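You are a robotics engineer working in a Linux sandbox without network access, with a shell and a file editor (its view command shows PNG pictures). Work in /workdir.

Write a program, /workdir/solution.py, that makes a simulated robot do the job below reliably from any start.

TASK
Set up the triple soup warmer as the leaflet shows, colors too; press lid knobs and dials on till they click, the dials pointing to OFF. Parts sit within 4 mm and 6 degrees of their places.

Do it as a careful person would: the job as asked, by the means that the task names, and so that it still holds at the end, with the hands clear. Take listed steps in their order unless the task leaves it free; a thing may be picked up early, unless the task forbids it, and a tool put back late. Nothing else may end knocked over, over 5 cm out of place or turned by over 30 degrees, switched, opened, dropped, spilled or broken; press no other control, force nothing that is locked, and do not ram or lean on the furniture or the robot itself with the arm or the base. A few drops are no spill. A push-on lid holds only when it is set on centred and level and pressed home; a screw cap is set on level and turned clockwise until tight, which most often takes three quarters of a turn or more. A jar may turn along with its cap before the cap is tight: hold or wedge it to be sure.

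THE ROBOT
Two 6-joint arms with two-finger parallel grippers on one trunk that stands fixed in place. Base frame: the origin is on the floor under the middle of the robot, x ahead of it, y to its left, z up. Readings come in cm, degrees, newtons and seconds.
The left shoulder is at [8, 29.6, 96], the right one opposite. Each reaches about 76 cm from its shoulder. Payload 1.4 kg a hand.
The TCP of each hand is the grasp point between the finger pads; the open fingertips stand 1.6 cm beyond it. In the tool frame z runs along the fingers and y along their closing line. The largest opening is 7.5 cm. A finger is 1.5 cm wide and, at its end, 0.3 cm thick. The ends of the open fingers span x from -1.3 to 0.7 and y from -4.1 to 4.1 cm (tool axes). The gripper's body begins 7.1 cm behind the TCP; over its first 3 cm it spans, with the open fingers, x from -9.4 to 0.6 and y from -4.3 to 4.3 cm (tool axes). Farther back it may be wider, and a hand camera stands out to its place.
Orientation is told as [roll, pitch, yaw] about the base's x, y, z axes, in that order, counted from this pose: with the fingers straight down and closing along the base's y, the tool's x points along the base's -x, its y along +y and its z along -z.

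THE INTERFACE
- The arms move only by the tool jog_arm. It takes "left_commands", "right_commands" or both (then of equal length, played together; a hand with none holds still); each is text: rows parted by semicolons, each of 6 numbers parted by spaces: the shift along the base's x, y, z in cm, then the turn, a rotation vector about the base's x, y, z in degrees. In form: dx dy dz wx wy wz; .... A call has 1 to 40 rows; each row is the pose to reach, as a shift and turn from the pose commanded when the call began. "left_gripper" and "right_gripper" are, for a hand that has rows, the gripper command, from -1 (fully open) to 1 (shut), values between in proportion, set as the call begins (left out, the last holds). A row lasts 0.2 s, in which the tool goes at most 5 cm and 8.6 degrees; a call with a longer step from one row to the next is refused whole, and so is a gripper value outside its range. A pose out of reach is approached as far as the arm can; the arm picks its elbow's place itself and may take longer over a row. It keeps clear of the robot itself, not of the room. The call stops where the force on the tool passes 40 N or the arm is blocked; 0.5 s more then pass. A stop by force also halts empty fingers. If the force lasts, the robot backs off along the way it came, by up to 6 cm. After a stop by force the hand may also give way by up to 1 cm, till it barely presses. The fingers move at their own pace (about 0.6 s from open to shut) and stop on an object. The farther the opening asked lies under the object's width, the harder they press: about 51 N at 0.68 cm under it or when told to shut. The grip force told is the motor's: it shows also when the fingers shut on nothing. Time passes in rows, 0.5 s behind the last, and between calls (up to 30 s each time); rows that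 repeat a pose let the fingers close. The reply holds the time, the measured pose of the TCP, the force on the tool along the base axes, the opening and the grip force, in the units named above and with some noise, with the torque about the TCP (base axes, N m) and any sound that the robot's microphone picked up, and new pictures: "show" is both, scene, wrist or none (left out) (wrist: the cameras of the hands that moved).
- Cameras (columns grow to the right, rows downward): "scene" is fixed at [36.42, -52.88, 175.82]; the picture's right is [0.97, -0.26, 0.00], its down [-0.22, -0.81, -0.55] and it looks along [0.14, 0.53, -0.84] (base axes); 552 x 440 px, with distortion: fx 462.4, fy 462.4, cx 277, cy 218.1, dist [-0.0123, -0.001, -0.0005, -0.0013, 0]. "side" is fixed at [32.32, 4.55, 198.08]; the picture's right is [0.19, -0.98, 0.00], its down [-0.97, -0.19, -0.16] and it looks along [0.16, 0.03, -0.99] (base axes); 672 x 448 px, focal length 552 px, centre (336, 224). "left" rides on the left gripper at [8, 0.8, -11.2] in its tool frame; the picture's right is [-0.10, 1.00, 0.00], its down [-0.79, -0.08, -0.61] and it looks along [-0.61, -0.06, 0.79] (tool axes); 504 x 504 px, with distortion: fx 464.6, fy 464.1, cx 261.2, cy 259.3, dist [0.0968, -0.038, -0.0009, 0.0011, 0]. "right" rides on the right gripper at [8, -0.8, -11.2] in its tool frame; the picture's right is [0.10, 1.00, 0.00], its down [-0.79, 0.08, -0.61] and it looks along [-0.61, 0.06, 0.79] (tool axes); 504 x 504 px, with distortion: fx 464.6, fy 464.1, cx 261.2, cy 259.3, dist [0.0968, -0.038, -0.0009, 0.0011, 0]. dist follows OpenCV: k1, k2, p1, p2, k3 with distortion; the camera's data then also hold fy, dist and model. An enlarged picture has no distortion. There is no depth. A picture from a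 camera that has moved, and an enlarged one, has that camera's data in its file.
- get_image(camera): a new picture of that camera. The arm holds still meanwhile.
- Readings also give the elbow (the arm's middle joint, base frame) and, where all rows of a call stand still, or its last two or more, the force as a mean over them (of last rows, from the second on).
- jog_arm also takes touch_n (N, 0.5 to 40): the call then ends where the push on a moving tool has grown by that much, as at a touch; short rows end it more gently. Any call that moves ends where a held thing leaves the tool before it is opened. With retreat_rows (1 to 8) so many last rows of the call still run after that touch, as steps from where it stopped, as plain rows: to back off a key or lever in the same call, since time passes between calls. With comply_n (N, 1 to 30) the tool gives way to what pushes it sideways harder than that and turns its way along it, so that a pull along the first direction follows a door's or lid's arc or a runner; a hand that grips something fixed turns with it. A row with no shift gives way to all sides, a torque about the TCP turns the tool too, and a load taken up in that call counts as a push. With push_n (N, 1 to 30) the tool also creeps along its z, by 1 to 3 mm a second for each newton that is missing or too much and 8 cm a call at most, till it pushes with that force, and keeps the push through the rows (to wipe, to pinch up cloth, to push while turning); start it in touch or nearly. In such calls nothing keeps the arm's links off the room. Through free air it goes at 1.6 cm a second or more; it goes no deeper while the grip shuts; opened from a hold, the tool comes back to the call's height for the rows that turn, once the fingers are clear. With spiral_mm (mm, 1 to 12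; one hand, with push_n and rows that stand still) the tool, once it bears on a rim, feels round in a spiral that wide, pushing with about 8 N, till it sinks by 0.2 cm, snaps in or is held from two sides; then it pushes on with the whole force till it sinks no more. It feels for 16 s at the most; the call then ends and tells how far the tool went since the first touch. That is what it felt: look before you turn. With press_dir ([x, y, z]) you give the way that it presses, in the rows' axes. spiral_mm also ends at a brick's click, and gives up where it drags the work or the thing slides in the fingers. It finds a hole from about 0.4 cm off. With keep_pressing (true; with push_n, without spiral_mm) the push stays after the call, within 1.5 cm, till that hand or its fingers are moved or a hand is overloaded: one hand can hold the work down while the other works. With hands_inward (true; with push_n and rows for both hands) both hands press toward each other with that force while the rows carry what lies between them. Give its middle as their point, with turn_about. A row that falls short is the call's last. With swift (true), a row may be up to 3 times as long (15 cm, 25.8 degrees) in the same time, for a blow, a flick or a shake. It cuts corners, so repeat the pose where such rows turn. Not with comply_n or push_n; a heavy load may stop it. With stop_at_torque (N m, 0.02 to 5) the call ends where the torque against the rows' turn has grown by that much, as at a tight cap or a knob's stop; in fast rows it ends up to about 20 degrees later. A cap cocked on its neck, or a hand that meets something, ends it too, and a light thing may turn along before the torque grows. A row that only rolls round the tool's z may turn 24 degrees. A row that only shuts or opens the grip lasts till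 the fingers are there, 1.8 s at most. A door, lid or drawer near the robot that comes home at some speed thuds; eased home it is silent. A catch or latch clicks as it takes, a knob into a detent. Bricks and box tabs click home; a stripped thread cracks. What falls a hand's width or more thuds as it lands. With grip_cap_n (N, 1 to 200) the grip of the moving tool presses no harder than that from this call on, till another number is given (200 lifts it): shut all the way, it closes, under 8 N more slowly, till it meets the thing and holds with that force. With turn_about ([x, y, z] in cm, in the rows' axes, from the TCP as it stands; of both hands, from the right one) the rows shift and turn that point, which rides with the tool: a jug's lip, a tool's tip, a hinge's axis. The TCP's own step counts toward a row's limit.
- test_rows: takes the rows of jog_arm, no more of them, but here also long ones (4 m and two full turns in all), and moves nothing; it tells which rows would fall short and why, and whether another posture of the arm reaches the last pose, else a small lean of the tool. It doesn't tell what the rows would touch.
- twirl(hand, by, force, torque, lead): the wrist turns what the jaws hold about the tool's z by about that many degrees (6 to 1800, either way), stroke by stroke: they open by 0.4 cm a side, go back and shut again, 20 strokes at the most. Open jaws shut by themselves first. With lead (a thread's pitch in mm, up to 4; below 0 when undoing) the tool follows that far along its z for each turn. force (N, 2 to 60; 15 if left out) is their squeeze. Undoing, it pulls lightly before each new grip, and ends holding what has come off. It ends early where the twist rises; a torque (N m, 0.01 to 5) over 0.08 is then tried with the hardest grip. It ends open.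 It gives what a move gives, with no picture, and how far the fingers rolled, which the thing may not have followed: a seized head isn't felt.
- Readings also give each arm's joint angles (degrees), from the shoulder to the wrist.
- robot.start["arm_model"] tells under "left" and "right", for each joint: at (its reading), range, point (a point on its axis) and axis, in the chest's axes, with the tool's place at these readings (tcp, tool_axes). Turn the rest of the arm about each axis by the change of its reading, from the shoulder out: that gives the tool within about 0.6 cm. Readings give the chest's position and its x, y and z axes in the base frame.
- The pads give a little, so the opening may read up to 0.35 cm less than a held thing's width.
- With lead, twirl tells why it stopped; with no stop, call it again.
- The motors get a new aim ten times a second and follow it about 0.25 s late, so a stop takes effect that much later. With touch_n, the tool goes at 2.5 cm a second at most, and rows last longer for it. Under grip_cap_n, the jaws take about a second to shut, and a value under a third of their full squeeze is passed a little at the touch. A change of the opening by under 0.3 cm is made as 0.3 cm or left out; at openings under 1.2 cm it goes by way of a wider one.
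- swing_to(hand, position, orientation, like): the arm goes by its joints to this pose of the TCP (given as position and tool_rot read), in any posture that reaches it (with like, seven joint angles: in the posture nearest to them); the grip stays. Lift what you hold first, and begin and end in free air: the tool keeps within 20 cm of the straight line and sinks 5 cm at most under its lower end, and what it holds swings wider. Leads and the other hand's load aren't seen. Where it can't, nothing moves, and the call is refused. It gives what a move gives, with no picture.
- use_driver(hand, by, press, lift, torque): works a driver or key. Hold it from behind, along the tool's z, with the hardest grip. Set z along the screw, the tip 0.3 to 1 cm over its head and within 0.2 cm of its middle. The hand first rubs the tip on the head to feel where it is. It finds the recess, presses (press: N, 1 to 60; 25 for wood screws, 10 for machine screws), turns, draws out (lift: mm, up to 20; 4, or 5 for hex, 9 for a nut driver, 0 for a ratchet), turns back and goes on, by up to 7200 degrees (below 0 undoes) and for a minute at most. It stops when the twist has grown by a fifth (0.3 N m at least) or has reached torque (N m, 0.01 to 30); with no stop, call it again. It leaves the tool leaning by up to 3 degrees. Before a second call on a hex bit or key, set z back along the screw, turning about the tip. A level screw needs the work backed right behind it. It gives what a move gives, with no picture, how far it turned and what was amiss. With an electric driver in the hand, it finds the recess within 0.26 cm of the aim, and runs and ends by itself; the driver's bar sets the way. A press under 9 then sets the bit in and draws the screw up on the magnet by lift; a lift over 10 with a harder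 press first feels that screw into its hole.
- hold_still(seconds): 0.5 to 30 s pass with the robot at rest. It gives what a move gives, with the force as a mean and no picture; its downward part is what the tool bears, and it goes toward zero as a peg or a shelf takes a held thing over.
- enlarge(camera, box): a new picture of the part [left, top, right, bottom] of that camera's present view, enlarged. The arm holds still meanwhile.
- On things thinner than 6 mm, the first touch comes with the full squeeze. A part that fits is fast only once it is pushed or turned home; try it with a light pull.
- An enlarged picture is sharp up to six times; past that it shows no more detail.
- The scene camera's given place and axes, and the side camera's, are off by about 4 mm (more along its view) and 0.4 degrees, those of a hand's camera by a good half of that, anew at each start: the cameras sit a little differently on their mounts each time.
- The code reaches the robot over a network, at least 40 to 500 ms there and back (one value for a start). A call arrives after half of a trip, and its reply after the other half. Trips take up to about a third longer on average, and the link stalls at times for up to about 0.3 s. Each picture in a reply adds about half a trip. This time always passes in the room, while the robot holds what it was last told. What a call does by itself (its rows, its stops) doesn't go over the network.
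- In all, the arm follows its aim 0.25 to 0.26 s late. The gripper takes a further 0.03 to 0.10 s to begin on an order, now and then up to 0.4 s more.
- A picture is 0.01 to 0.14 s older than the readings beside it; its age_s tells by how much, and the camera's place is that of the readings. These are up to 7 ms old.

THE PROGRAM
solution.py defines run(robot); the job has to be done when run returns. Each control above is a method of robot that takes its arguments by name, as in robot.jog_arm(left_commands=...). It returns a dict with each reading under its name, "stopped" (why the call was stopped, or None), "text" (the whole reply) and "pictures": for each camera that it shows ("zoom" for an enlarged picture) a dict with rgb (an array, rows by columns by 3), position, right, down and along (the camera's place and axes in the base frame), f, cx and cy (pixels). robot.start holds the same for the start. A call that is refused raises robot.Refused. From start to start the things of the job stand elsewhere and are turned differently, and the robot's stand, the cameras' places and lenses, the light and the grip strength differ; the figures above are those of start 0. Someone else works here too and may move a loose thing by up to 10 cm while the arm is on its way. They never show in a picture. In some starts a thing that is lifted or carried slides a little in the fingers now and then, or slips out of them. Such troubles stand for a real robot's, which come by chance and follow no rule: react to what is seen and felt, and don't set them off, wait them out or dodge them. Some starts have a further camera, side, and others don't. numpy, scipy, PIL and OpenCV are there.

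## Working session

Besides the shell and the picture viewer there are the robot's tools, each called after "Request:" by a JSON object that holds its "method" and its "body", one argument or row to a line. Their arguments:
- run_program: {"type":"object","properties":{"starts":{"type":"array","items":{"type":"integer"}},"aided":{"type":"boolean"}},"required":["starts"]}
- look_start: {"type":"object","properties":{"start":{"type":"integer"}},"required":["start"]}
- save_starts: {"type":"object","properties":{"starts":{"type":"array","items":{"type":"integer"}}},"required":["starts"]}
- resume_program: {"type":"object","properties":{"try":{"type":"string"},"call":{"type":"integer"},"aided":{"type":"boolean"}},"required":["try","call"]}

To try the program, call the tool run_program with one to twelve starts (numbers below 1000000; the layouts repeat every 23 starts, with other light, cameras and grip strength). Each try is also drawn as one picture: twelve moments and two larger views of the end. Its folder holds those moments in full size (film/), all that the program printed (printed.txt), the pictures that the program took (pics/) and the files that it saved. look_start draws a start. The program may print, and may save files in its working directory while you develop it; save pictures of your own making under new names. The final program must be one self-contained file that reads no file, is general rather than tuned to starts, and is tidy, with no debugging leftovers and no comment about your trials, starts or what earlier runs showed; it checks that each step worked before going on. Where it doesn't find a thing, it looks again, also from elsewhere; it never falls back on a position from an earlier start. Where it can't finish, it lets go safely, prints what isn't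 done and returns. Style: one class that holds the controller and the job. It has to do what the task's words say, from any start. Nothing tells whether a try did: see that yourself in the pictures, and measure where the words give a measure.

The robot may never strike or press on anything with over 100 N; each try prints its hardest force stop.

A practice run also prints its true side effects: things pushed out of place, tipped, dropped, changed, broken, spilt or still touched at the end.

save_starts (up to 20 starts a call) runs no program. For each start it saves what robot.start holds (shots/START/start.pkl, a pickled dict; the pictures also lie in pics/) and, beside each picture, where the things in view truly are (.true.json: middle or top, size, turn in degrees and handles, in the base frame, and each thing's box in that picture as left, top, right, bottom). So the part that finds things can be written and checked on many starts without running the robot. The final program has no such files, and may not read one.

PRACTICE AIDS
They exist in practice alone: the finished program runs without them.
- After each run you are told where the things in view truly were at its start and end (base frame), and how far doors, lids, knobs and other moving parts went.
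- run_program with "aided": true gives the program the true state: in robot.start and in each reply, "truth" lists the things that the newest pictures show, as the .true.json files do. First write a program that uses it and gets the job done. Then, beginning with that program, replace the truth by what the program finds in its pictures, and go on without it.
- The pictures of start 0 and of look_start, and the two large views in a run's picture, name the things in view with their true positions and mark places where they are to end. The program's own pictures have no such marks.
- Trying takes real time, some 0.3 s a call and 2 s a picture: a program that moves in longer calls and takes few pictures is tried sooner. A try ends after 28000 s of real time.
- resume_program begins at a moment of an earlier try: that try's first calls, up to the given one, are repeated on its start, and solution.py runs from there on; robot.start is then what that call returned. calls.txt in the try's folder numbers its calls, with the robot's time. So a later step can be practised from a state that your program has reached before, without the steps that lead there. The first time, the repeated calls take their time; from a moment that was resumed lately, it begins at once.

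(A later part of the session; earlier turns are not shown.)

```bash
cd /workdir; cat src/e_motion.py
```

```text
    # ------------------------------------------------------------ moving

    def joints(self, arm, poses):
        """The joint readings at which the hand truly has these poses."""
        back = at(8, 30 * arm.side, 96) @ inverse(arm.base.pose)
        flanges = back @ poses @ inverse(arm.bend.pose @ arm.hand.pose)
        return joints_for(arm.side, flanges, JOINT_RANGE[0, 2] - 1 + arm.flange.learnt[2]) - arm.flange.learnt

    def hand_at(self, arm, q):
        flange = at(-8, -30 * arm.side, -96) @ forward(arm.side, q + arm.flange.learnt)
        return arm.base.pose @ flange @ arm.bend.pose @ arm.hand.pose

    def send(self, arm, aims, **options):
        """Plays commanded joint angles as rows, and notes snaps and a part that leaves the fingers."""
        steps = []
        for start, end in zip([arm.aim, *aims], aims):
            far = between(forward(arm.side, start), forward(arm.side, end))
            count = int(max(np.linalg.norm(far[:3]) / 4.7, np.linalg.norm(far[3:]) / 8)) + 1
            steps += list(np.linspace(start, end, count + 1)[1:])
        for first in range(0, len(steps), 40):
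            origin, batch = forward(arm.side, arm.aim), steps[first:first + 40]
            rows = ";".join(" ".join(f"{v:.4f}" for v in between(origin, forward(arm.side, aim))) for aim in batch)
            reply = self.robot.jog_arm(**{arm.name + "_commands": rows}, **options)
            self.take_reading(arm, reply)
            arm.aim, part = batch[-1], arm.load
            if part and HANDLING[part.kind].press and "snap" in reply["text"]:
                part.snapped = True
            slipped = part and arm.gap < HANDLING[part.kind].width - 0.7
            if slipped:
                self.hang(part, None)
                arm.load, part.lost = None, True
            if reply["stopped"]:
                self.aim_afresh(arm, reply[arm.name + "_joint angles"])
            if slipped:
                raise RuntimeError(f"the {part.name} slipped out of the fingers")
            if reply["stopped"]:
                return

    def aim_afresh(self, arm, posture):
        """A stop leaves the commanded pose unknown, so this sets one that holds the arm where it is."""
        arm.aim, aim = arm.q, arm.q + self.holding_lead(arm, arm.q)
        pose = forward(arm.side, aim)
        angles = Rotation.from_matrix(pose[:3, :3] @ DOWN).as_euler("xyz", degrees=True)
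        with suppress(self.robot.Refused):
            reply = self.robot.swing_to(hand=arm.name, position=pose[:3, 3].tolist(), orientation=angles.tolist(),
                                        like=posture)
            self.take_reading(arm, reply)
            arm.aim = arm.q if reply["stopped"] else aim

    def ease_aim(self, arm, *aims):
        """Takes the joints' aims gently through these, with no regard to where the arm is."""
        rows = []
        for start, end in zip([arm.aim, *aims], aims):
            rows += list(np.linspace(start, end, int(np.abs(end - start).sum() / 5) + 2)[1:])
        self.send(arm, rows + rows[-1:])

    def holding_lead(self, arm, q):
        """How far the aims must lie beyond the joints to bear the arm's and the load's weight."""
        return arm.sag + (lead_for(arm.side, q, HANDLING[arm.load.kind].weight * UP) if arm.load else 0)

    def glide(self, arm, legs, speed=1.0, free=True, **options):
        """Follows legs of joint angles, easing each in and out and leading the joints through their friction."""
        aims, q, lead, way = [], arm.q, arm.aim - arm.q, np.zeros(6)
        for leg in legs:
            leg = np.vstack([q, leg])
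            poses = [forward(arm.side, point) for point in leg]
            moves = np.array([between(a, b) for a, b in zip(poses, poses[1:])])
            rows = np.max([np.linalg.norm(moves[:, :3], axis=1) / 4, np.linalg.norm(moves[:, 3:], axis=1) / 6.8,
                           np.abs(np.diff(leg, axis=0)).max(1) / 10], axis=0)
            length = np.r_[0, np.cumsum(rows + 1e-6)]
            share = np.linspace(0, 1, int(1.5 * length[-1] / speed) + (5 if aims else 3))
            track = np.array([np.interp(share ** 2 * (3 - 2 * share) * length[-1], length, joint) for joint in leg.T]).T
            for i, point in enumerate(track):
                ahead = track[min(i + 2, len(track) - 1)] - track[max(i - 1, 0)]
                way = np.where(np.abs(ahead) > 0.02, np.sign(ahead), way)
                middle = self.holding_lead(arm, point)
                resting = np.clip(lead - middle, -FRICTION / 2, FRICTION / 2)
                change = np.where(way == 0, resting, way * FRICTION) + middle - lead
                lead = lead + change * min(0.7 if i == 0 else 1, 1.3 / (np.abs(change[:3]).max() + 1e-6),
                                           2.5 / (np.abs(change[3:]).max() + 1e-6))
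                aims.append(point + lead)
            q = leg[-1]
        aims.append(aims[-1])
        if np.linalg.norm(between(forward(arm.side, q), forward(arm.side, aims[-1]))[:3]) > MOST_LEAD:
            aims += [aims[-1]] * 2 + [q + middle]
        self.send(arm, aims, **options)
        if free:
            if np.linalg.norm(between(arm.read, forward(arm.side, q)) / ([3] * 3 + [6] * 3)) > 1:
                raise RuntimeError(f"the {arm.name} hand fell short of its goal")
            arm.sag = np.clip(arm.sag + 0.2 * np.abs(way) * (q - arm.q), -1, 1)

    def set_grip(self, arm, gap):
        self.send(arm, [arm.aim], **{arm.name + "_gripper": float(np.clip(1 - gap / 3.75, -1, 1))})

    def within_reach(self, arm, pose, pivot):
        """The pose, tipped about the pivot by a few degrees where the joints need that."""
        for angle in (0, 1, 2, 3, 4, 5, 6, 8):
            tipped = screw(np.r_[0, 0, 0, -angle * pose[:3, 1]], pivot) @ pose
            if joint_room(self.joints(arm, tipped)) > 0:
                return tipped
        raise RuntimeError(f"the {arm.name} hand can't reach that far")

    def move_straight(self, arm, pose, speed=0.6, free=True):
        poses = straight_line(self.world(arm.hand), pose)
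        q = self.joints(arm, poses)
        q += np.sign(q[-1] - arm.q) * BACKLASH * (np.abs(q[-1] - arm.q) > 0.2)
        self.glide(arm, [np.clip(q, *(JOINT_RANGE + [[-1], [1]]))], speed, free)

    def steer(self, arm, pose, point, tolerance, tries=4):
        """Small corrections until a point that rides with the hand is where this pose puts it; returns the miss."""
        weights, leeway = np.array([1, 1, 0.5, 0.035, 0.035, 0.03]), np.array([0, 0, 0.12, 0.6, 0.6, 0.6])
        for done in range(tries + 1):
            hand = self.world(arm.hand)
            error = between(hand @ at(*point), pose @ at(*point))
            error -= np.clip(error, -leeway, leeway)
            if done == tries or np.linalg.norm(weights * error) < tolerance * (1 + 0.25 * done):
                return np.linalg.norm(error[:2])
            moves = weights[:, None] * (lever(hand[:3, :3] @ point) @ joint_twists(arm.side, arm.q))
            damping = np.diag(np.array([0.1, 0.12, 0.08, 0.01, 0.01, 0.005]) ** 2)
            step = np.linalg.solve(moves.T @ moves + damping, moves.T @ (weights * error))
            step = np.where(np.abs(step) < 0.06, 0, step + np.sign(step) * BACKLASH + arm.slack)
            self.glide(arm, [np.clip(arm.q + step, *(JOINT_RANGE + [[-1], [1]]))])

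    def push(self, arm, pose, forces):
        """Leans toward a pose with each of these further forces in turn."""
        q = self.joints(arm, pose)
        self.ease_aim(arm, *[q + self.holding_lead(arm, q) + lead_for(arm.side, q, force) for force in forces])

    # ------------------------------------------------------------ planning ways

    def obstacles(self, without=None):
        """Solids to keep clear of: the things, the table, the leaflet and the room's right side."""
        solids = self.bulk_of(self.present(without))
        if "warmer" in self.boards:
            solids += placed([LEAFLET_SPACE], self.world(self.boards["warmer"]))
        return solids + ROOM

    def finger_cloud(self, gap):
        return np.vstack([finger.cloud + (0, side * gap / 2, 0) for finger, side in zip(FINGERS, (1, -1))])

    def raised(self, arm, q, height):
        """Joint angles that take the hand up to a height: straight while they can, then by the shoulder."""
        path, pose = [q], self.hand_at(arm, q)
        while pose[2, 3] < height - 0.3:
            above = self.joints(arm, at(z=1) @ pose)
            if joint_room(above) < min(4, joint_room(q)):
                above = q - [0, 1.2, 0, 0, 0, 0]
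            q, pose = above, self.hand_at(arm, above)
            path.append(q)

    def travel(self, arm, pose, gap=None):
        """Goes up, across and down to a pose, by the lowest way that keeps clear."""
        goal = self.joints(arm, pose)
        solids = self.obstacles(arm.load) + self.arm_solids(self.partner(arm))
        cloud = np.vstack([arm.cloud, self.finger_cloud(max(arm.gap, gap or 0))]
                          + ([carry(arm.load.pose, arm.load.shape.cloud)] if arm.load else []))
        lowest, ways = min(pose[2, 3], self.world(arm.hand)[2, 3]), []
        ends = gaps(solids, np.array([self.hand_at(arm, arm.q), pose]), cloud).min(0)
        for height in lowest + np.arange(0, 26, 2.5):
            up, down = self.raised(arm, arm.q, height), self.raised(arm, goal, height)[::-1]
            count = int(np.abs(down[0] - up[-1]).max() / 1.5) + 2
            across = np.linspace(up[-1], down[0], count)
            poses = np.array([self.hand_at(arm, q) for q in np.vstack([up, across, down])])
            near = [np.linalg.norm(poses[:, :2, 3] - poses[i, :2, 3], axis=1) for i in (0, -1)]
            needed = np.minimum(2.2, (ends[:, None] - 0.3 + 0.6 * np.array(near)).min(0))
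            spare = (gaps(solids, poses, cloud).min(0) - needed).min()
            ways.append((spare, [leg[1:] for leg in (up, across, down) if len(leg) > 1]))
            if spare > 0:
                break
        spare, legs = max(ways, key=lambda way: way[0])
        if spare < -1.2:
            raise RuntimeError(f"there is no clear way for the {arm.name} hand")
        options = {} if gap is None else {arm.name + "_gripper": float(1 - gap / 3.75)}
        self.glide(arm, legs, 0.8 if arm.load else 1.0, **options)

    def rise(self, arm, height):
        self.glide(arm, [self.raised(arm, arm.q, self.world(arm.hand)[2, 3] + height)[1:]], 0.5)

    def park(self, *arms):
        for arm in arms:
            pose = rigid(pointing(*PARKS[arm.name][1]), PARKS[arm.name][0])
            if np.linalg.norm(self.world(arm.hand)[:3, 3] - pose[:3, 3]) > 4:
                self.travel(arm, pose, 7.5)

    def make_room_for(self, arm):
        self.park(self.partner(arm))
```

```bash
cd /workdir; sed -n 1,300p src/f_job.py
```

```text
    # ------------------------------------------------------------ finding things

    def add_thing(self, name, kind, parent, pose):
        thing = self.add_frame(name, parent, pose, np.zeros(6), kind=kind, shape=SHAPES[kind], lost=True,
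                               sightings=0, tints=[], colour=None, pointer_seen=False,
                               seat=None, snapped=False, tries=0)
        self.things.append(thing)
        return thing

    def fit_board(self, view, group):
        """Fits a board with the parts on it to a picture, coarsely and then finely. Returns whether it is there."""
        for slack, needed in (([0.5] * 3 + [1] * 3, 0.2), (GROUP_SLACK, 0.42)):
            view.blockers = self.blockers(view.camera) + self.solids_of(thing for thing in group if thing.lost)
            fit = self.fit(view, group, slack, needed=needed)
            if not (fit and fit.good and fit.count > 150):
                return False
            self.accept(fit)
        for thing in group:
            thing.lost = False
        view.blockers = self.blockers(view.camera)
        for thing in group:
            self.note(view, thing, self.accept(self.fit(view, [thing])))
        return True

    def find_board(self, view, group, beside):
        """Searches a picture for a board with its parts: the warmer anywhere, the others around it."""
        board = group[0]
        if beside is None:
            self.reset(board, None, at(60, 12, TABLE), [8, 22, 0.01, 0.02, 0.02, 8])
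        else:
            self.reset(board, None, levelled(self.world(self.boards["warmer"])) @ at(*beside),
                       [3, 4, 0.01, 0.02, 0.02, 4] if board.kind == "rack" else [5, 7, 0.01, 0.02, 0.02, 9])
        for part in group[1:]:
            self.reset(part, board, part.home[1], [0.3, 0.3, 0.02, 0.3, 0.3, 90 if part.kind == "dial" else 2])
        if self.fit_board(view, group):
            self.boards[board.name] = board

    def find_again(self, board):
        """Searches for a board that has been shifted, with the parts on it."""
        last, group = board.pose, [board] + [thing for thing in self.present() if thing.parent is board]
        board.lost = False
        for view in self.outlooks():
            self.reset(board, None, last, [5, 5, 0.01, 0.02, 0.02, 8])
            if self.fit_board(view, group):
                return
            board.pose = last
        raise RuntimeError(f"I can't find the {board.name} again")

    def outlooks(self):
        """Pictures of the table: from the fixed cameras, then from the hands in several places."""
        for camera in self.fixed:
            yield self.take_view(camera)
        for name, position, angles in OUTLOOKS:
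            arm = next(arm for arm in self.arms if arm.name == name)
            self.make_room_for(arm)
            self.travel(arm, rigid(pointing(*angles), position), 7.5)
            yield self.take_view(arm.camera)

    def survey(self):
        """Finds the boards and their parts, and shows each hand the table so that its errors become known."""
        groups = []
        for name, (kind, beside, parts) in BOARDS.items():
            group = [self.add_thing(name, kind, None, np.eye(4))]
            for part_kind, x, y in parts:
                group.append(self.add_thing(part_kind, part_kind, group[0], at(x, y, TRAY)))
                group[-1].home = group[0], group[-1].pose
            groups.append((group, beside))
        self.park(*self.arms)
        for view in self.outlooks():
            self.study(view)
            for group, beside in groups:
                close = group[0].kind != "rack" or view.camera.parent is not None
                if group[0].lost and close and (beside is None or "warmer" in self.boards):
                    self.find_board(view, group, beside)
            if len(self.boards) == len(BOARDS) and all(self.doubt(arm.bend, None)[3:].max() < 1 for arm in self.arms):
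                break
        missing = [name for name in BOARDS if name not in self.boards]
        if missing:
            raise RuntimeError("I didn't find the " + " and the ".join(missing))
        self.park(*self.arms)
        for board in self.boards.values():
            for camera in self.fixed:
                self.study(self.take_view(camera, self.world(board)[:3, 3] + 3 * UP, 19))

    def views_of(self, point, size=17):
        """Enlarged pictures of a place from the fixed cameras and the parked hands."""
        self.park(*self.arms)
        for camera in self.fixed + [arm.camera for arm in self.arms]:
            if framed(camera.lens, carry(inverse(self.world(camera)), [point]), 25)[0]:
                yield self.take_view(camera, point, size)

    def view_from_above(self, point):
        """A picture of a place from whichever hand gets a clear look down on it."""
        for tilt in (5, 15, 25, 35, 45):
            for arm in sorted(self.arms, key=lambda arm: -arm.side * point[1]):
                axes = pointing(np.degrees(np.arctan2(point[1] - 30 * arm.side, point[0] - 6)), tilt)
                pose = rigid(axes, point - axes @ (-5, 0, 24))
                clear = gaps(self.obstacles(), pose[None], np.vstack([arm.cloud, self.finger_cloud(7.5)])).min()
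                if joint_room(self.joints(arm, pose)) > 5 and clear >= 3:
                    self.make_room_for(arm)
                    self.travel(arm, pose, 7.5)
                    return [self.take_view(arm.camera)]
        return []

    def ground(self, points):
        """The height of what lies at each (x, y), down into wells and crocks."""
        levels = []
        for thing in self.present():
            levels.append(heights(self.solids_of([thing]), points, TABLE))
            for floor, radius in HOLLOWS.get(thing.kind, ()):
                floor = carry(self.world(thing), floor)
                levels[-1][np.linalg.norm(points - floor[:2], axis=1) < radius] = floor[2]
        return np.max(levels, axis=0)

    def likely_poses(self, part, views, centre, tips):
        """The poses, tipped by these angles and resting near a point, at which unexplained edges fit a part best."""
        grid = centre[:2] + CELL * np.mgrid[-60:60, -60:60].transpose(1, 2, 0)
        ground, grid = self.ground(grid.reshape(-1, 2)).reshape(120, 120), grid[20:100, 20:100].reshape(-1, 2)
        bare = [without_edges(view, np.vstack([project(view.lens, self.visible_edges(view, thing, 1)[0])
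                                               for thing in self.present()])) for view in views]
        found = []
        for stance in stances(part.kind, tips, 14):
            cloud = carry(stance, part.shape.cloud)
            cells = np.rint(0.93 * cloud[:, :2] / CELL).astype(int) + 20
            rests = np.max([ground[i:i + 80, j:j + 80] - z for (i, j), z in zip(cells, cloud[:, 2])], axis=0)
            spots, scores = np.c_[grid, rests.ravel()], np.zeros(len(grid))
            self.reset(part, None, at(*centre) @ stance, np.zeros(6))
            for view, edges in zip(views, bare):
                alone = Record(camera=view.camera, lens=view.lens, blockers=self.solids_of([part]))
                points, tangents = self.visible_edges(alone, part, 2)
                if len(points) > 20:
                    few = self.random.permutation(len(points))[:48]
                    shifts = np.tile(np.eye(4), (len(spots), 1, 1))
                    shifts[:, :3, 3] = (spots - centre) @ self.world(view.camera)[:3, :3]
                    scores += edge_score(edges, shifts, points[few], tangents[few], 4)
            for _ in range(3):
                best = scores.argmax()
                found.append((scores[best], at(*spots[best]) @ stance))
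                scores[np.linalg.norm(spots - spots[best], axis=1) < 2] = -np.inf
        return [pose for _, pose in sorted(found, key=lambda entry: -entry[0])[:10]]

    def locate(self, part, views, centre):
        """Fits a lost part at its likely poses, level or lying first and then leaning. Returns whether one fits."""
        def with_part(view):
            return Record(**{**vars(view), "blockers": view.blockers + self.solids_of([part])})

        def merit(pose):
            self.reset(part, None, pose, SEARCH_SLACK)
            fits = [fit for view in views if (fit := self.fit(with_part(view), [part]))]
            weights = np.minimum([fit.count for fit in fits], 100)
            return weights @ [fit.quality for fit in fits] / (weights.sum() + 25)

        score, best = 0.4, None
        for tips in ((0, *HANDLING[part.kind].falls), range(12, 175, 13)):
            for pose in self.likely_poses(part, views, centre, tips) if score < 0.6 else ():
                score, best = max((score, best), (merit(pose), pose), key=lambda entry: entry[0])
        if best is None:
            return False
        self.reset(part, None, best, SEARCH_SLACK)
        for view in views * 2:
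            self.accept(self.fit(with_part(view), [part]))
        return True

    def confirm(self, part):
        """Takes new pictures of where a part is believed to be. Returns whether most of them show it there."""
        part.lost, part.tints, part.pointer_seen = False, [], False
        self.loosen(part, GROUP_SLACK)
        middle = carry(self.world(part), part.shape.cloud.mean(0))
        results = [self.study(view, [part])[0] for view in self.views_of(middle, 12)]
        part.lost = results.count(False) > results.count(True)
        return not part.lost

    def search(self, part):
        """Finds a part that isn't where it should be: near there first, then all over the table."""
        last = self.world(part)
        near = np.r_[last[:2, 3], TABLE + 1]
        others = [np.array([x, y, TABLE + 1]) for x in (50, 72) for y in (-30, -6, 18, 42, 66)]
        for centre in [near] + sorted(others, key=lambda point: np.linalg.norm(point - near)):
            views = {}
            for more in (self.views_of, self.view_from_above):
                for view in more(centre):
                    self.study(view)
                    views[view.camera.name] = view
                if views and self.locate(part, list(views.values()), centre) and self.confirm(part):
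                    return
        self.reset(part, None, last, np.ones(6))
        raise RuntimeError(f"I can't find the {part.name}")

    # ------------------------------------------------------------ choosing grasps

    def grasp_costs(self, arm, part, pose, tipped, lift):
        """The cost of each grasp with the part at this pose, from joint limits and clearance."""
        rule, grasps = HANDLING[part.kind], grasps_for(part.kind, tipped)[0]
        key = arm.name, id(part), pose.tobytes(), tipped, lift
        if key not in self.known_costs:
            hands = (pose @ grasps).reshape(-1, 4, 4)
            q = self.joints(arm, hands)
            room = np.minimum(joint_room(q), joint_room(self.joints(arm, at(z=lift) @ hands)))
            costs, usable = np.full(len(hands), np.inf), (room > 2) & (tipped | (np.abs(q[:, 5]) < 85))
            hands, q, room, solids = hands[usable], q[usable], room[usable], self.obstacles(part)
            fingers = gaps(solids, hands, self.finger_cloud(rule.opening), 1.2)
            body = gaps(solids, hands, arm.cloud, 2.2)
            cost = (np.maximum(0, 14 - room) ** 2 / 80 + (np.maximum(0, 70 - q[:, 2]) / 20) ** 2
                    + (q[:, 5] / 55) ** 2 + ((q[:, 4] - 90) / 35) ** 2
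                    + 2 * ((1.2 - fingers) ** 2).sum(0) + 1.5 * ((2.2 - body) ** 2).sum(0))
            costs[usable] = np.where((fingers.min(0) > 0.1) & (body.min(0) > 0.35), cost, np.inf)
            self.known_costs[key] = costs.reshape(grasps.shape[:-2])
        return self.known_costs[key]

    def plan(self, part, source, target):
        """The cheapest way for one hand to take a part from one place to another; places are (parent, pose, depth)."""
        rule, best = HANDLING[part.kind], Record(cost=np.inf)
        start, end = (steadied(self.world(parent) @ pose) for parent, pose, _ in (source, target))
        tipped = max(lean(start), lean(end)) > 1
        grasps, awkwardness = grasps_for(part.kind, tipped)
        turns = (0, 180) if rule.symmetry == 180 else (0,)
        free = not rule.symmetry or tipped and not rule.flat
        for arm in self.arms:
            taking = self.grasp_costs(arm, part, start, tipped, source[2] + 1) + awkwardness
            for drop, spin in [(d, s) for d in (rule.drops if target[2] else (0.05,)) for s in turns]:
                if taking.min() + drop >= best.cost:
                    break
                above = at(z=drop) @ end @ at(yaw=spin)
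                putting = self.grasp_costs(arm, part, above, tipped, target[2] + 1.5 - drop) + 1.5 * drop
                total = taking + (putting.min(2, keepdims=True) if free else putting)
                index = np.unravel_index(total.argmin(), total.shape)
                if total[index] < best.cost:
                    extra = 360 / total.shape[2] * (putting[index[:2]].argmin() - index[2]) if free else spin
                    best = Record(cost=total[index], arm=arm, grasp=grasps[index], drop=drop, source=source,
                                  target=(target[0], target[1] @ at(yaw=extra), target[2]), final=False)
        return best

    def place_of(self, part):
        """Where a part is, and how deep it sits in what surrounds it."""
        if part.parent is None:
            return None, part.pose, max(0, -self.headroom(part))
        return part.parent, part.pose, 0 if part.parent.kind == "tray" else HANDLING[part.kind].entry

    def place_in(self, seat):
        return seat.below.part if seat.below else self.boards["warmer"], seat.pose, HANDLING[seat.kind].entry

    def headroom(self, part):
        """How far a part is above what lies below it, wells counted as covered."""
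        cloud = carry(self.world(part), part.shape.cloud)
        return (cloud[:, 2] - heights(self.solids_of(self.present(part)), cloud[:, :2], TABLE)).min()

    def free_spots(self, part, near, stance=np.eye(4)):
        """Places where a part can be set down for a while, well apart and the nearest to a point first."""
        rule, cloud = HANDLING[part.kind], carry(stance, part.shape.cloud)
        if rule.flat and lean(stance) < 1:
            return [(*part.home, rule.entry)]
        foot = np.abs(cloud[cloud[:, 2] < (0.1 if lean(stance) < 1 else 1.5), :2]).max() + 0.4
        spots, half = [], np.array([14, 13.5])
        grid = np.mgrid[-1:1:15j, -1:1:15j].reshape(2, -1).T * (half - min(foot, 2.1))
        poses = np.array([at(x, y, TRAY) for x, y in grid[(half - np.abs(grid)).max(1) > foot - 0.01]])
        for tray in (board for board in self.boards.values() if board.kind == "tray"):
            places = self.world(tray) @ poses
            clear = gaps(self.bulk_of(self.present(part, tray)), places, cloud, 2.5).min(0)
            costs = np.linalg.norm(places[:, :2, 3] - near[:2], axis=1) - 4 * clear
            spots += [(cost, tray, pose @ stance) for cost, pose, room in zip(costs, poses, clear) if room > 0.7]
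        chosen = []
        for _, tray, pose in sorted(spots, key=lambda spot: spot[0]):
            if all(other is not tray or np.linalg.norm(pose[:2, 3] - taken[:2, 3]) > 3.5 for other, taken, _ in chosen):
                chosen.append((tray, pose, 0))
        return chosen

    def seating_move(self, part, seat):
        """Straight to the seat if a hand can do that well, else by way of a spot on a tray."""
        source, target = self.place_of(part), self.place_in(seat)
        best = self.plan(part, source, target)
        best.final, total = True, best.cost
        for tray, pose, depth in self.free_spots(part, WITHIN_BOTH_REACHES)[:4] if total > 9 else ():
            square = heading(self.relative(target[0], tray))
            for spin in (square - 40, square, square + 40) if part.kind == "dial" else (0,):
                stop = tray, pose @ at(yaw=spin), depth
                onward = self.plan(part, stop, target).cost + 3
                if onward < total and (first := self.plan(part, source, stop)).cost + onward < total:
                    best, total = first, first.cost + onward
        return best

    def righting_move(self, part):
        """The first of the moves that stand a fallen part up; it may have to be laid down nearer, or turned, before."""
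        source, here = self.place_of(part), self.world(part)[:3, 3]
        front = np.array([30, np.clip(here[1], -20, 55)])
        upright = self.free_spots(part, here)[:2] + self.free_spots(part, front)[:3]
        best = min((self.plan(part, source, spot) for spot in upright), key=lambda move: move.cost)
        if best.cost < 14:
            return best
        lying = [spot for stance in stances(part.kind, HANDLING[part.kind].falls[:1], 30)
                 for spot in self.free_spots(part, front, stance)[:2]]
        to_go = np.array([min(self.plan(part, spot, other).cost for other in upright) + 4 for spot in lying])
        to_go = (np.array([[0 if other is spot else self.plan(part, spot, other).cost + 4 for other in lying]
                           for spot in lying]) + to_go).min(1)
        moves = [(best.cost, best)] + [((move := self.plan(part, source, spot)).cost + rest, move)
                                       for spot, rest in zip(lying, to_go) if np.isfinite(rest)]
        return min(moves, key=lambda entry: entry[0])[1]

    # ------------------------------------------------------------ picking and placing
```

```bash
cd /workdir; sed -n 300,579p src/f_job.py; cat dev/t_loc.py dev/t_loc2.py; ls runs/02[678]*/loc_*.pkl
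```

```text
    def way_out(self, part, hand):
        """The way that open fingers come off a part: out of the mouth from a rim, else up as far as the pads allow."""
        return steadied(self.world(part))[:3, 2] if part.kind == "crock" else unit(UP - hand[2, 1] * hand[:3, 1])

    def withdraw(self, arm, part):
        """Takes the open fingers off a part."""
        hand, distance = self.world(arm.hand), min(part.shape.cloud[:, 2].max() - HANDLING[part.kind].tips, 2.5) + 1.5
        if lean(self.world(part)) > 8:
            self.move_straight(arm, at(*distance * self.way_out(part, hand)) @ hand)
        else:
            self.rise(arm, distance)

    def pick(self, part, move):
        """Looks at the part from just above, grips and lifts it."""
        arm, rule, expected = move.arm, HANDLING[part.kind], self.world(part)

        def hand(distance):
            pose = steadied(self.world(part)) @ move.grasp
            pose = at(*distance * self.way_out(part, pose)) @ pose
            return self.within_reach(arm, pose, pose[:3, 3])

        def check(far):
            results = self.look(arm, [part], far, lambda: True)
            part.lost = not any(results) and (far or results != [None])
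            shift = between(expected, self.world(part))
            if part.lost or np.linalg.norm(shift[:3]) > 1.5 or abs(shift[5]) > 12 and rule.symmetry:
                raise RuntimeError(f"the {part.name} isn't where it was")

        over = min(part.shape.cloud[:, 2].max() - rule.tips, 2.5) + 1.2
        self.make_room_for(arm)
        self.travel(arm, hand(over), rule.opening)
        check(2)
        self.steer(arm, hand(over), PAD, 0.35, 2)
        self.move_straight(arm, hand(0.25))
        check(2)
        if self.steer(arm, hand(0), PAD, 1.15 * rule.play) > 0.4:
            raise RuntimeError(f"the fingers didn't come round the {part.name}")
        self.set_grip(arm, 0)
        if not -0.55 < arm.gap - rule.width < 0.35:
            self.set_grip(arm, rule.opening)
            self.loosen(part, self.jump_of(part))
            raise RuntimeError(f"the grip on the {part.name} failed")
        self.take_up(arm, part, move.grasp)
        self.rise(arm, move.source[2] + 2)
        self.check_load(arm, arm.hand, 0.2)

    def take_up(self, arm, part, grasp):
        """From now on the part rides in the hand, centred between the pads."""
        self.loosen(part, [0.08, 0.08, 0.03, 0.7, 0.7, 1.5])
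        self.hang(part, arm.hand)
        arm.load = part
        across, middle = part.pose[1, :3], carry(grasp, PAD)
        self.loosen(part, 0.15 ** 2 * np.outer(*[np.r_[across, 0, 0, 0]] * 2))
        row = across @ lever(middle)[:3] @ self.drift_from(part, arm.hand)
        self.observe(row[None], [-carry(part.pose, middle)[1]], [0.08])

    def check_load(self, arm, against, accuracy):
        """Measures the held part, which may have slid a little, against another frame."""
        self.loosen(arm.load, self.jump_of(arm.load) * 0.06 ** 2)
        if not self.measure(arm, arm.load, against, accuracy):
            self.loosen(arm.load, self.jump_of(arm.load))
            if not self.measure(arm, arm.load, against, accuracy):
                raise RuntimeError(f"I can't make out the {arm.load.name} in the hand")

    def place(self, arm, target, drop, press=False):
        """Carries the held part over its place, lines it up, and sets it in or presses it home."""
        part, rule, (parent, pose, depth) = arm.load, HANDLING[arm.load.kind], target

        def hand(height):
            goal = at(z=height) @ steadied(self.world(parent) @ pose)
            return self.within_reach(arm, goal @ inverse(part.pose), goal[:3, 3])

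        self.travel(arm, hand(depth + 2.2))
        sightings = parent.sightings
        self.check_load(arm, parent, 0.08)
        if depth and parent.sightings == sightings and set(self.look(None, [parent], 3)) - {None} == {False}:
            raise RuntimeError(f"the {parent.name} isn't where it was")
        if press and rule.symmetry and not part.pointer_seen:
            raise RuntimeError(f"I can't see where the {part.name} points")
        chances, drop = np.exp(-(MISSES ** 2).sum(1) / (2 * 0.22 ** 2)), 0.3 if press else drop
        for attempt in range(7):
            shift = at(*MISSES[np.argmax(CATCHES @ chances)] * (attempt > 0))
            self.move_straight(arm, shift @ hand(depth + 0.8))
            self.check_load(arm, parent, rule.play * (0.5 if depth else 2))
            self.steer(arm, shift @ hand(depth + 0.45), part.pose[:3, 3], rule.play if depth else 0.25, 5)
            stages = [depth - 0.6, drop] if depth - 0.6 > drop + 0.4 else [drop]
            entered = all(self.lower(arm, shift @ hand(height)) for height in stages)
            if entered and press:
                self.press(arm, shift @ hand(0))
            if part.snapped or entered and not press:
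                return
            miss = self.offset(arm, hand(0))[:2]
            chances *= 1 - 0.85 * np.exp(-((MISSES - miss) ** 2).sum(1) / (2 * 0.16 ** 2))
        raise RuntimeError(f"the {part.name} doesn't go in")

    def offset(self, arm, pose):
        """Where the held part's foot is, from where it would be with the hand at this pose."""
        return self.world(arm.load)[:3, 3] - carry(pose, arm.load.pose[:3, 3])

    def lower(self, arm, pose):
        """Lowers the held part; where it catches, leans on it and then stirs it. Returns whether it got there."""
        self.move_straight(arm, pose, 0.3, free=False)
        spiral = [turn([0, 0, 45 * i]) @ (stir, 0, -4) for i, stir in enumerate(np.linspace(0.8, 2.4, 20))]
        for forces in ([-4 * UP], spiral + [-4 * UP]):
            if self.offset(arm, pose)[2] > 0.33:
                self.push(arm, pose, forces)
        if self.offset(arm, pose)[2] < -0.3:
            self.move_straight(arm, pose, 0.3, free=False)
        offset = self.offset(arm, pose)
        return offset[2] < 0.33 and np.linalg.norm(offset[:2]) < 0.55

    def press(self, arm, pose):
        """Pushes down harder and harder until the held part snaps home."""
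        for force in (17, 23, 30):
            if not arm.load.snapped:
                self.push(arm, pose, [-force * UP] * 5 + [-1 * UP])

    def centre(self, arm, seat):
        """Eases the stack that a pressed part sits on back to the middle of its well."""
        warmer, part = self.boards["warmer"], arm.load
        self.measure(arm, part, warmer, 0.08)
        shift = carry(self.world(warmer), (0, seat.bay, 0)) - self.world(part)[:3, 3]
        self.steer(arm, at(*np.clip(shift[:2], -0.5, 0.5)) @ self.world(arm.hand), part.pose[:3, 3], 0.15, 2)

    def let_go(self, arm, target):
        """Opens the fingers on a part that is at its target, withdraws them and looks where it has settled."""
        part, (parent, pose, _) = arm.load, target
        self.set_grip(arm, HANDLING[part.kind].opening)
        settled = pose if lean(pose) > 4 else at(*pose[:3, 3], heading(self.relative(part, parent)))
        arm.load, arm.sag = None, np.zeros(6)
        self.reset(part, parent, settled, [0.25, 0.25, 0.25, 2, 2, 4])
        self.withdraw(arm, part)
        part.lost = not self.measure(arm, part, parent, 0.09)

    def sits_in(self, part, seat):
        """Whether a part is in a seat that is meant for it, well within the tolerance."""
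        rule, error = HANDLING[part.kind], inverse(seat.pose) @ self.relative(part, self.place_in(seat)[0])
        turned = abs(wrap(heading(error), rule.symmetry)) if rule.symmetry else 0
        return (not part.lost and part.colour in (None, seat.colour) and part.snapped == rule.press
                and np.linalg.norm(error[:3, 3]) < 0.38 and lean(error) < 5 and turned < 5)

    def set_down(self, arm):
        """Lowers the held part onto whatever lies below it, and lets go."""
        part = arm.load
        self.attempt(self.move_straight, arm, at(z=-max(0, self.headroom(part))) @ self.world(arm.hand), 0.4, False)
        self.hang(part, None)
        arm.load, part.lost = None, True
        self.set_grip(arm, HANDLING[part.kind].opening)
        self.withdraw(arm, part)

    def put_back(self, arm, place):
        self.rise(arm, 3)
        self.place(arm, place, 0.1)
        self.let_go(arm, place)

    def recover(self, part, move):
        """After a mishap: puts back what the hand still holds, and gets the fingers clear."""
        arm = move.arm
        if arm.load is None:
            self.attempt(self.withdraw, arm, part)
        elif not self.attempt(self.put_back, arm, move.source) and arm.load:
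            self.attempt(self.set_down, arm)

    # ------------------------------------------------------------ the job

    def attempt(self, action, *arguments):
        """Runs a step and returns whether it went through."""
        try:
            action(*arguments)
        except (RuntimeError, self.robot.Refused) as mishap:
            print(mishap)
            return False
        return True

    def name_colours(self, kind):
        """Shares the colours out among the parts of a kind; as glare pales them, their strongest tints count."""
        parts = [part for part in self.things if part.kind == kind and part.tints]
        misfits = [(np.percentile(part.tints, (50, 90, 10)) - TINTS) ** 2 for part in parts]
        for i, j in zip(*linear_sum_assignment(misfits)):
            parts[i].colour, parts[i].name = COLOURS[j], f"{COLOURS[j]} {kind}"

    def open_seats(self, kind):
        return [seat for seat in self.seats if seat.kind == kind and not seat.part and self.place_in(seat)[0]]

    def to_do(self):
        """The loose parts and the open seats of the leaflet's first step that can go on."""
        for kind in LEAFLET:
            parts = [part for part in self.things if part.kind == kind and not part.seat and part.tries < MOST_TRIES]
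            if parts and self.open_seats(kind):
                return parts, self.open_seats(kind)
        return None

    def next_move(self, parts, seats):
        """Shares the seats out among the parts, and plans for a stray one first, else for the easiest."""
        self.known_costs, costs = {}, np.full((len(parts), len(seats)), 1e4)
        for i, part in enumerate(parts):
            for j, seat in enumerate(seats):
                if part.colour in (None, seat.colour):
                    effort = min(self.plan(part, self.place_of(part), self.place_in(seat)).cost, 30)
                    costs[i, j] = effort + 10 * part.tries - 100 * (part.parent is None)
        for i, j in sorted(zip(*linear_sum_assignment(costs)), key=lambda pair: costs[pair]):
            part, seat = parts[i], seats[j]
            move = self.righting_move(part) if lean(self.world(part)) > 4 else self.seating_move(part, seat)
            if np.isfinite(move.cost) and part.colour in (None, seat.colour):
                return part, seat, move
        for part in parts:
            part.lost, part.tries = True, part.tries + 1
        raise RuntimeError(f"no hand can take the {parts[0].name} to its place")

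    def carry_out(self, part, seat, move):
        self.pick(part, move)
        self.place(move.arm, move.target, move.drop, move.final and HANDLING[part.kind].press)
        if part.snapped:
            part.seat, seat.part = seat, part
            if seat.below:
                self.attempt(self.centre, move.arm, seat)
        self.let_go(move.arm, move.target)
        if part.snapped or move.final and self.sits_in(part, seat):
            part.lost, part.seat, seat.part = False, seat, part
        if not part.lost and (part.seat or not move.final and lean(part.pose) < 4):
            self.rest_on(part, move.target[1])

    def retrieve(self, part):
        """Searches for a part, which may turn out to be in its seat, and checks that the others are undisturbed."""
        part.tries += 1 if self.attempt(self.search, part) else MOST_TRIES // 2
        seat = next((seat for seat in self.open_seats(part.kind) if self.sits_in(part, seat)), None)
        if seat:
            self.hang(part, self.place_in(seat)[0])
            part.seat, seat.part = seat, part
        self.review()

    def advance(self, parts, seats):
        """One move toward filling these seats, or the search for a part that has gone astray."""
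        for part in parts:
            if part.lost or part.snapped or part.kind in COLOURED and not part.tints:
                part.lost = True
                return self.retrieve(part)
        if parts[0].kind in COLOURED:
            self.name_colours(parts[0].kind)
        part, seat, move = self.next_move(parts, seats)
        if self.attempt(self.carry_out, part, seat, move):
            part.tries += 1 if move.final else 0.1
            return
        part.tries += 1
        self.recover(part, move)
        if not part.lost:
            self.review()

    def review(self):
        """With the hands clear, looks the warmer over and takes parts that have left their seats off the list."""
        warmer = self.boards["warmer"]
        if not self.confirm(warmer):
            self.find_again(warmer)
        for y in BAYS:
            seats = [seat for seat in self.seats if seat.part and abs(self.relative(seat.part, warmer)[1, 3] - y) < 6.9]
            views = self.views_of(carry(self.world(warmer), (-1, y, 8)), 13) if seats else ()
            results = [self.study(view, [seat.part for seat in seats]) for view in views]
            for seat, seen in zip(seats, zip(*results)):
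                part = seat.part
                part.lost = not any(seen) and seen.count(False) > 1
                if not self.sits_in(part, seat):
                    print(f"the {part.name} is off its place")
                    part.seat, seat.part = None, None

    def run(self):
        if self.attempt(self.survey):
            for _ in range(MOST_MOVES):
                if not self.to_do():
                    self.attempt(self.review)
                    if not self.to_do():
                        break
                self.attempt(self.advance, *self.to_do())
        self.attempt(self.park, *self.arms)
        undone = [f"the {seat.name}" for seat in self.seats if not seat.part]
        print("Not done: " + ", ".join(undone) if undone else "The warmer is set up.")


def run(robot):
    SoupWarmerJob(robot).run()
import sys,pickle,glob,os,time;sys.path.insert(0,'/workdir/dev')
import devrun,job
from job import *
def load(f):
    n,d,i,V,c=pickle.load(open(f,'rb'));J=SoupWarmerJob.__new__(SoupWarmerJob);J.__dict__.update(d)
    for t in J.things:
        t.shape=SHAPES[t.kind];t.__dict__.setdefault('snapped',False)
    views=[]
    for p,cam,b in V: v=digest(p);v.camera=cam;v.blockers=b;v.rgb=p['rgb'];views.append(v)
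    return J,J.things[i],views,c
def save(J): return J.cov.copy(),[(f.pose,f.learnt) for f in J.frames]
def restore(J,s):
    J.cov=s[0].copy()
    for f,(p,l) in zip(J.frames,s[1]): f.pose,f.learnt=p,l
def feats(J,part,view,known):
    v=Record(**{**vars(view),'blockers':view.blockers+J.solids_of([part])})
    fit=J.fit(v,[part])
    if not fit: return None
    P,T=J.visible_edges(v,part);piv=P.mean(0);S=screw(fit.twist,piv);P=carry(S,P);T=T@S[:3,:3].T
    px,nr,_=edge_motion(v.lens,P,T,piv);off,w=edges_across(v,px,nr,5);tol=np.maximum(1,np.sqrt(.25+(.025*v.lens.focal[0]/P[:,2])**2))[:,None]
    ex=sample(known.astype(np.float32),px[None])[0]>.5
    return dict(cam=view.camera.name,q=fit.quality,n=fit.count,ang=np.degrees(np.arctan2(nr[:,1],nr[:,0]))%180,hit=(w*(np.abs(off)<tol)).max(1),other=(w*(np.abs(off)>2)*tol/3.5).sum(1),explained=ex)
if __name__=='__main__':
    files=[f for f in sorted(glob.glob('runs/*/loc_*.pkl'),key=lambda f:(f.split('/')[1],int(f.split('_')[-1][:-4]))) if not('start77' in f and int(f.split('_')[-1][:-4])>160)]
    files.sort(key=lambda f:'/028' not in f)
    k=int(sys.argv[1]);os.makedirs('v/loc',exist_ok=True)
    for f in files[k::2]:
        t0=time.time();J,part,views,c=load(f);out=[];s=save(J);known=[]
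        for v in views:
            m=np.zeros(v.image.shape[:2],np.uint8);px=np.vstack([project(v.lens,J.visible_edges(v,t,1)[0]) for t in J.present()]);m[tuple(np.rint(px[:,::-1]).astype(int).T)]=1;known.append(cv2.dilate(m,np.ones((5,5)))>0)
        for stage,tips in enumerate(((0,),HANDLING[part.kind].falls,range(12,175,13))):
            if stage==2 and part.kind in('crock','lid'): break
            for rank,pose in enumerate(J.likely_poses(part,views,c,tips)[:(3,6,8)[stage]]):
                restore(J,s);J.reset(part,None,pose,SEARCH_SLACK)
                for v in views*2: J.accept(J.fit(Record(**{**vars(v),'blockers':v.blockers+J.solids_of([part])}),[part],needed=.25))
                out.append(dict(stage=stage,rank=rank,start=pose,pose=part.pose,feats=[feats(J,part,v,kn) for v,kn in zip(views,known)]))
            restore(J,s)
        pickle.dump((part.kind,out),open('v/loc/%s_%s'%tuple(f.split('/')[1:]),'wb'));print(f,part.kind,'%.0f s'%(time.time()-t0),flush=True)
import sys,pickle,glob,os;sys.path.insert(0,'/workdir/dev')
from job import *
def strong(f,g=1.0,bins=False):
    hit=np.minimum(g*f['hit'],1)*~f['explained'];ch=min(.5,g*f['other'].mean())
    return (hit.mean()-ch*(~f['explained']).mean())/(1-ch)
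for f in sorted(glob.glob('v/loc/'+sys.argv[1])):
    kind,out=pickle.load(open(f,'rb'));print(f[6:],kind);R=[]
    for o in out:
        F=[x for x in o['feats'] if x]
        if not F: continue
        w=np.minimum([x['n'] for x in F],100)
        old=w@[x['q'] for x in F]/(w.sum()+25);new=w@[max(strong(x,1.4)-.25,-.1) for x in F]/100
        R.append((new,old,o,F))
    R.sort(key=lambda r:-r[0]);seen=[]
    for new,old,o,F in R:
        mid=carry(o['pose'],SHAPES[kind].cloud.mean(0))
        if any(np.linalg.norm(mid-m)<.5 and o['pose'][:3,2]@z>.98 for m,z in seen): continue
        seen.append((mid,o['pose'][:3,2]))
        if len(seen)>int(sys.argv[2]): break
        print('   %.2f %.2f s%d r%d [%.1f %.1f %.1f] lean %3.0f '%(new,old,o['stage'],o['rank'],*mid,lean(o['pose'])),' '.join('%s%d:%.0f/%.0f'%(x['cam'][:2],x['n'],100*x['q'],100*strong(x,1.4)) for x in F))
runs/026_start50/loc_118.pkl
runs/026_start50/loc_140.pkl
runs/026_start50/loc_195.pkl
runs/026_start50/loc_207.pkl
runs/026_start50/loc_326.pkl
runs/026_start50/loc_328.pkl
runs/026_start50/loc_78.pkl
runs/026_start51/loc_154.pkl
runs/026_start51/loc_194.pkl
runs/026_start51/loc_313.pkl
runs/026_start51/loc_379.pkl
runs/026_start51/loc_381.pkl
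runs/026_start51/loc_386.pkl
runs/026_start51/loc_394.pkl
runs/026_start51/loc_400.pkl
runs/026_start51/loc_409.pkl
runs/026_start51/loc_415.pkl
runs/026_start51/loc_424.pkl
runs/026_start51/loc_430.pkl
runs/026_start51/loc_53.pkl
runs/026_start51/loc_71.pkl
runs/026_start52/loc_106.pkl
runs/026_start52/loc_213.pkl
runs/026_start52/loc_237.pkl
runs/026_start52/loc_34.pkl
runs/026_start52/loc_343.pkl
runs/026_start52/loc_53.pkl
runs/026_start52/loc_71.pkl
runs/026_start53/loc_198.pkl
runs/026_start53/loc_274.pkl
runs/026_start53/loc_34.pkl
runs/026_start53/loc_55.pkl
runs/026_start53/loc_98.pkl
runs/026_start54/loc_140.pkl
runs/026_start54/loc_147.pkl
runs/026_start54/loc_154.pkl
runs/026_start54/loc_161.pkl
runs/026_start54/loc_182.pkl
runs/026_start54/loc_36.pkl
runs/026_start54/loc_56.pkl
runs/026_start54/loc_75.pkl
runs/026_start54/loc_87.pkl
runs/026_start55/loc_115.pkl
runs/026_start55/loc_241.pkl
runs/026_start55/loc_243.pkl
runs/026_start55/loc_248.pkl
runs/026_start55/loc_254.pkl
runs/026_start55/loc_263.pkl
runs/026_start55/loc_73.pkl
runs/026_start56/loc_136.pkl
runs/026_start56/loc_155.pkl
runs/026_start56/loc_53.pkl
runs/026_start57/loc_164.pkl
runs/026_start57/loc_197.pkl
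runs/026_start57/loc_34.pkl
runs/026_start57/loc_75.pkl
runs/026_start57/loc_89.pkl
runs/027_start59/loc_239.pkl
runs/027_start59/loc_270.pkl
runs/027_start61/loc_443.pkl
runs/028_start75/loc_33.pkl
runs/028_start75/loc_56.pkl
runs/028_start76/loc_160.pkl
runs/028_start76/loc_184.pkl
runs/028_start76/loc_96.pkl
runs/028_start77/loc_113.pkl
runs/028_start77/loc_144.pkl
runs/028_start77/loc_146.pkl
runs/028_start77/loc_150.pkl
runs/028_start77/loc_152.pkl
runs/028_start77/loc_157.pkl
runs/028_start77/loc_159.pkl
runs/028_start77/loc_164.pkl
runs/028_start77/loc_166.pkl
runs/028_start77/loc_171.pkl
runs/028_start77/loc_177.pkl
runs/028_start77/loc_185.pkl
runs/028_start77/loc_187.pkl
runs/028_start77/loc_191.pkl
runs/028_start77/loc_193.pkl
runs/028_start77/loc_196.pkl
runs/028_start77/loc_201.pkl
runs/028_start77/loc_210.pkl
runs/028_start77/loc_212.pkl
runs/028_start77/loc_215.pkl
runs/028_start77/loc_217.pkl
runs/028_start77/loc_221.pkl
runs/028_start77/loc_223.pkl
runs/028_start77/loc_239.pkl
runs/028_start77/loc_241.pkl
runs/028_start77/loc_47.pkl
runs/028_start77/loc_89.pkl
runs/028_start78/loc_100.pkl
runs/028_start78/loc_123.pkl
runs/028_start78/loc_129.pkl
runs/028_start78/loc_138.pkl
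runs/028_start78/loc_144.pkl
runs/028_start78/loc_169.pkl
runs/028_start78/loc_98.pkl
runs/028_start79/loc_57.pkl
runs/028_start80/loc_97.pkl
runs/028_start81/loc_179.pkl
runs/028_start82/loc_111.pkl
runs/028_start82/loc_209.pkl
runs/028_start83/loc_120.pkl
runs/028_start83/loc_31.pkl
```

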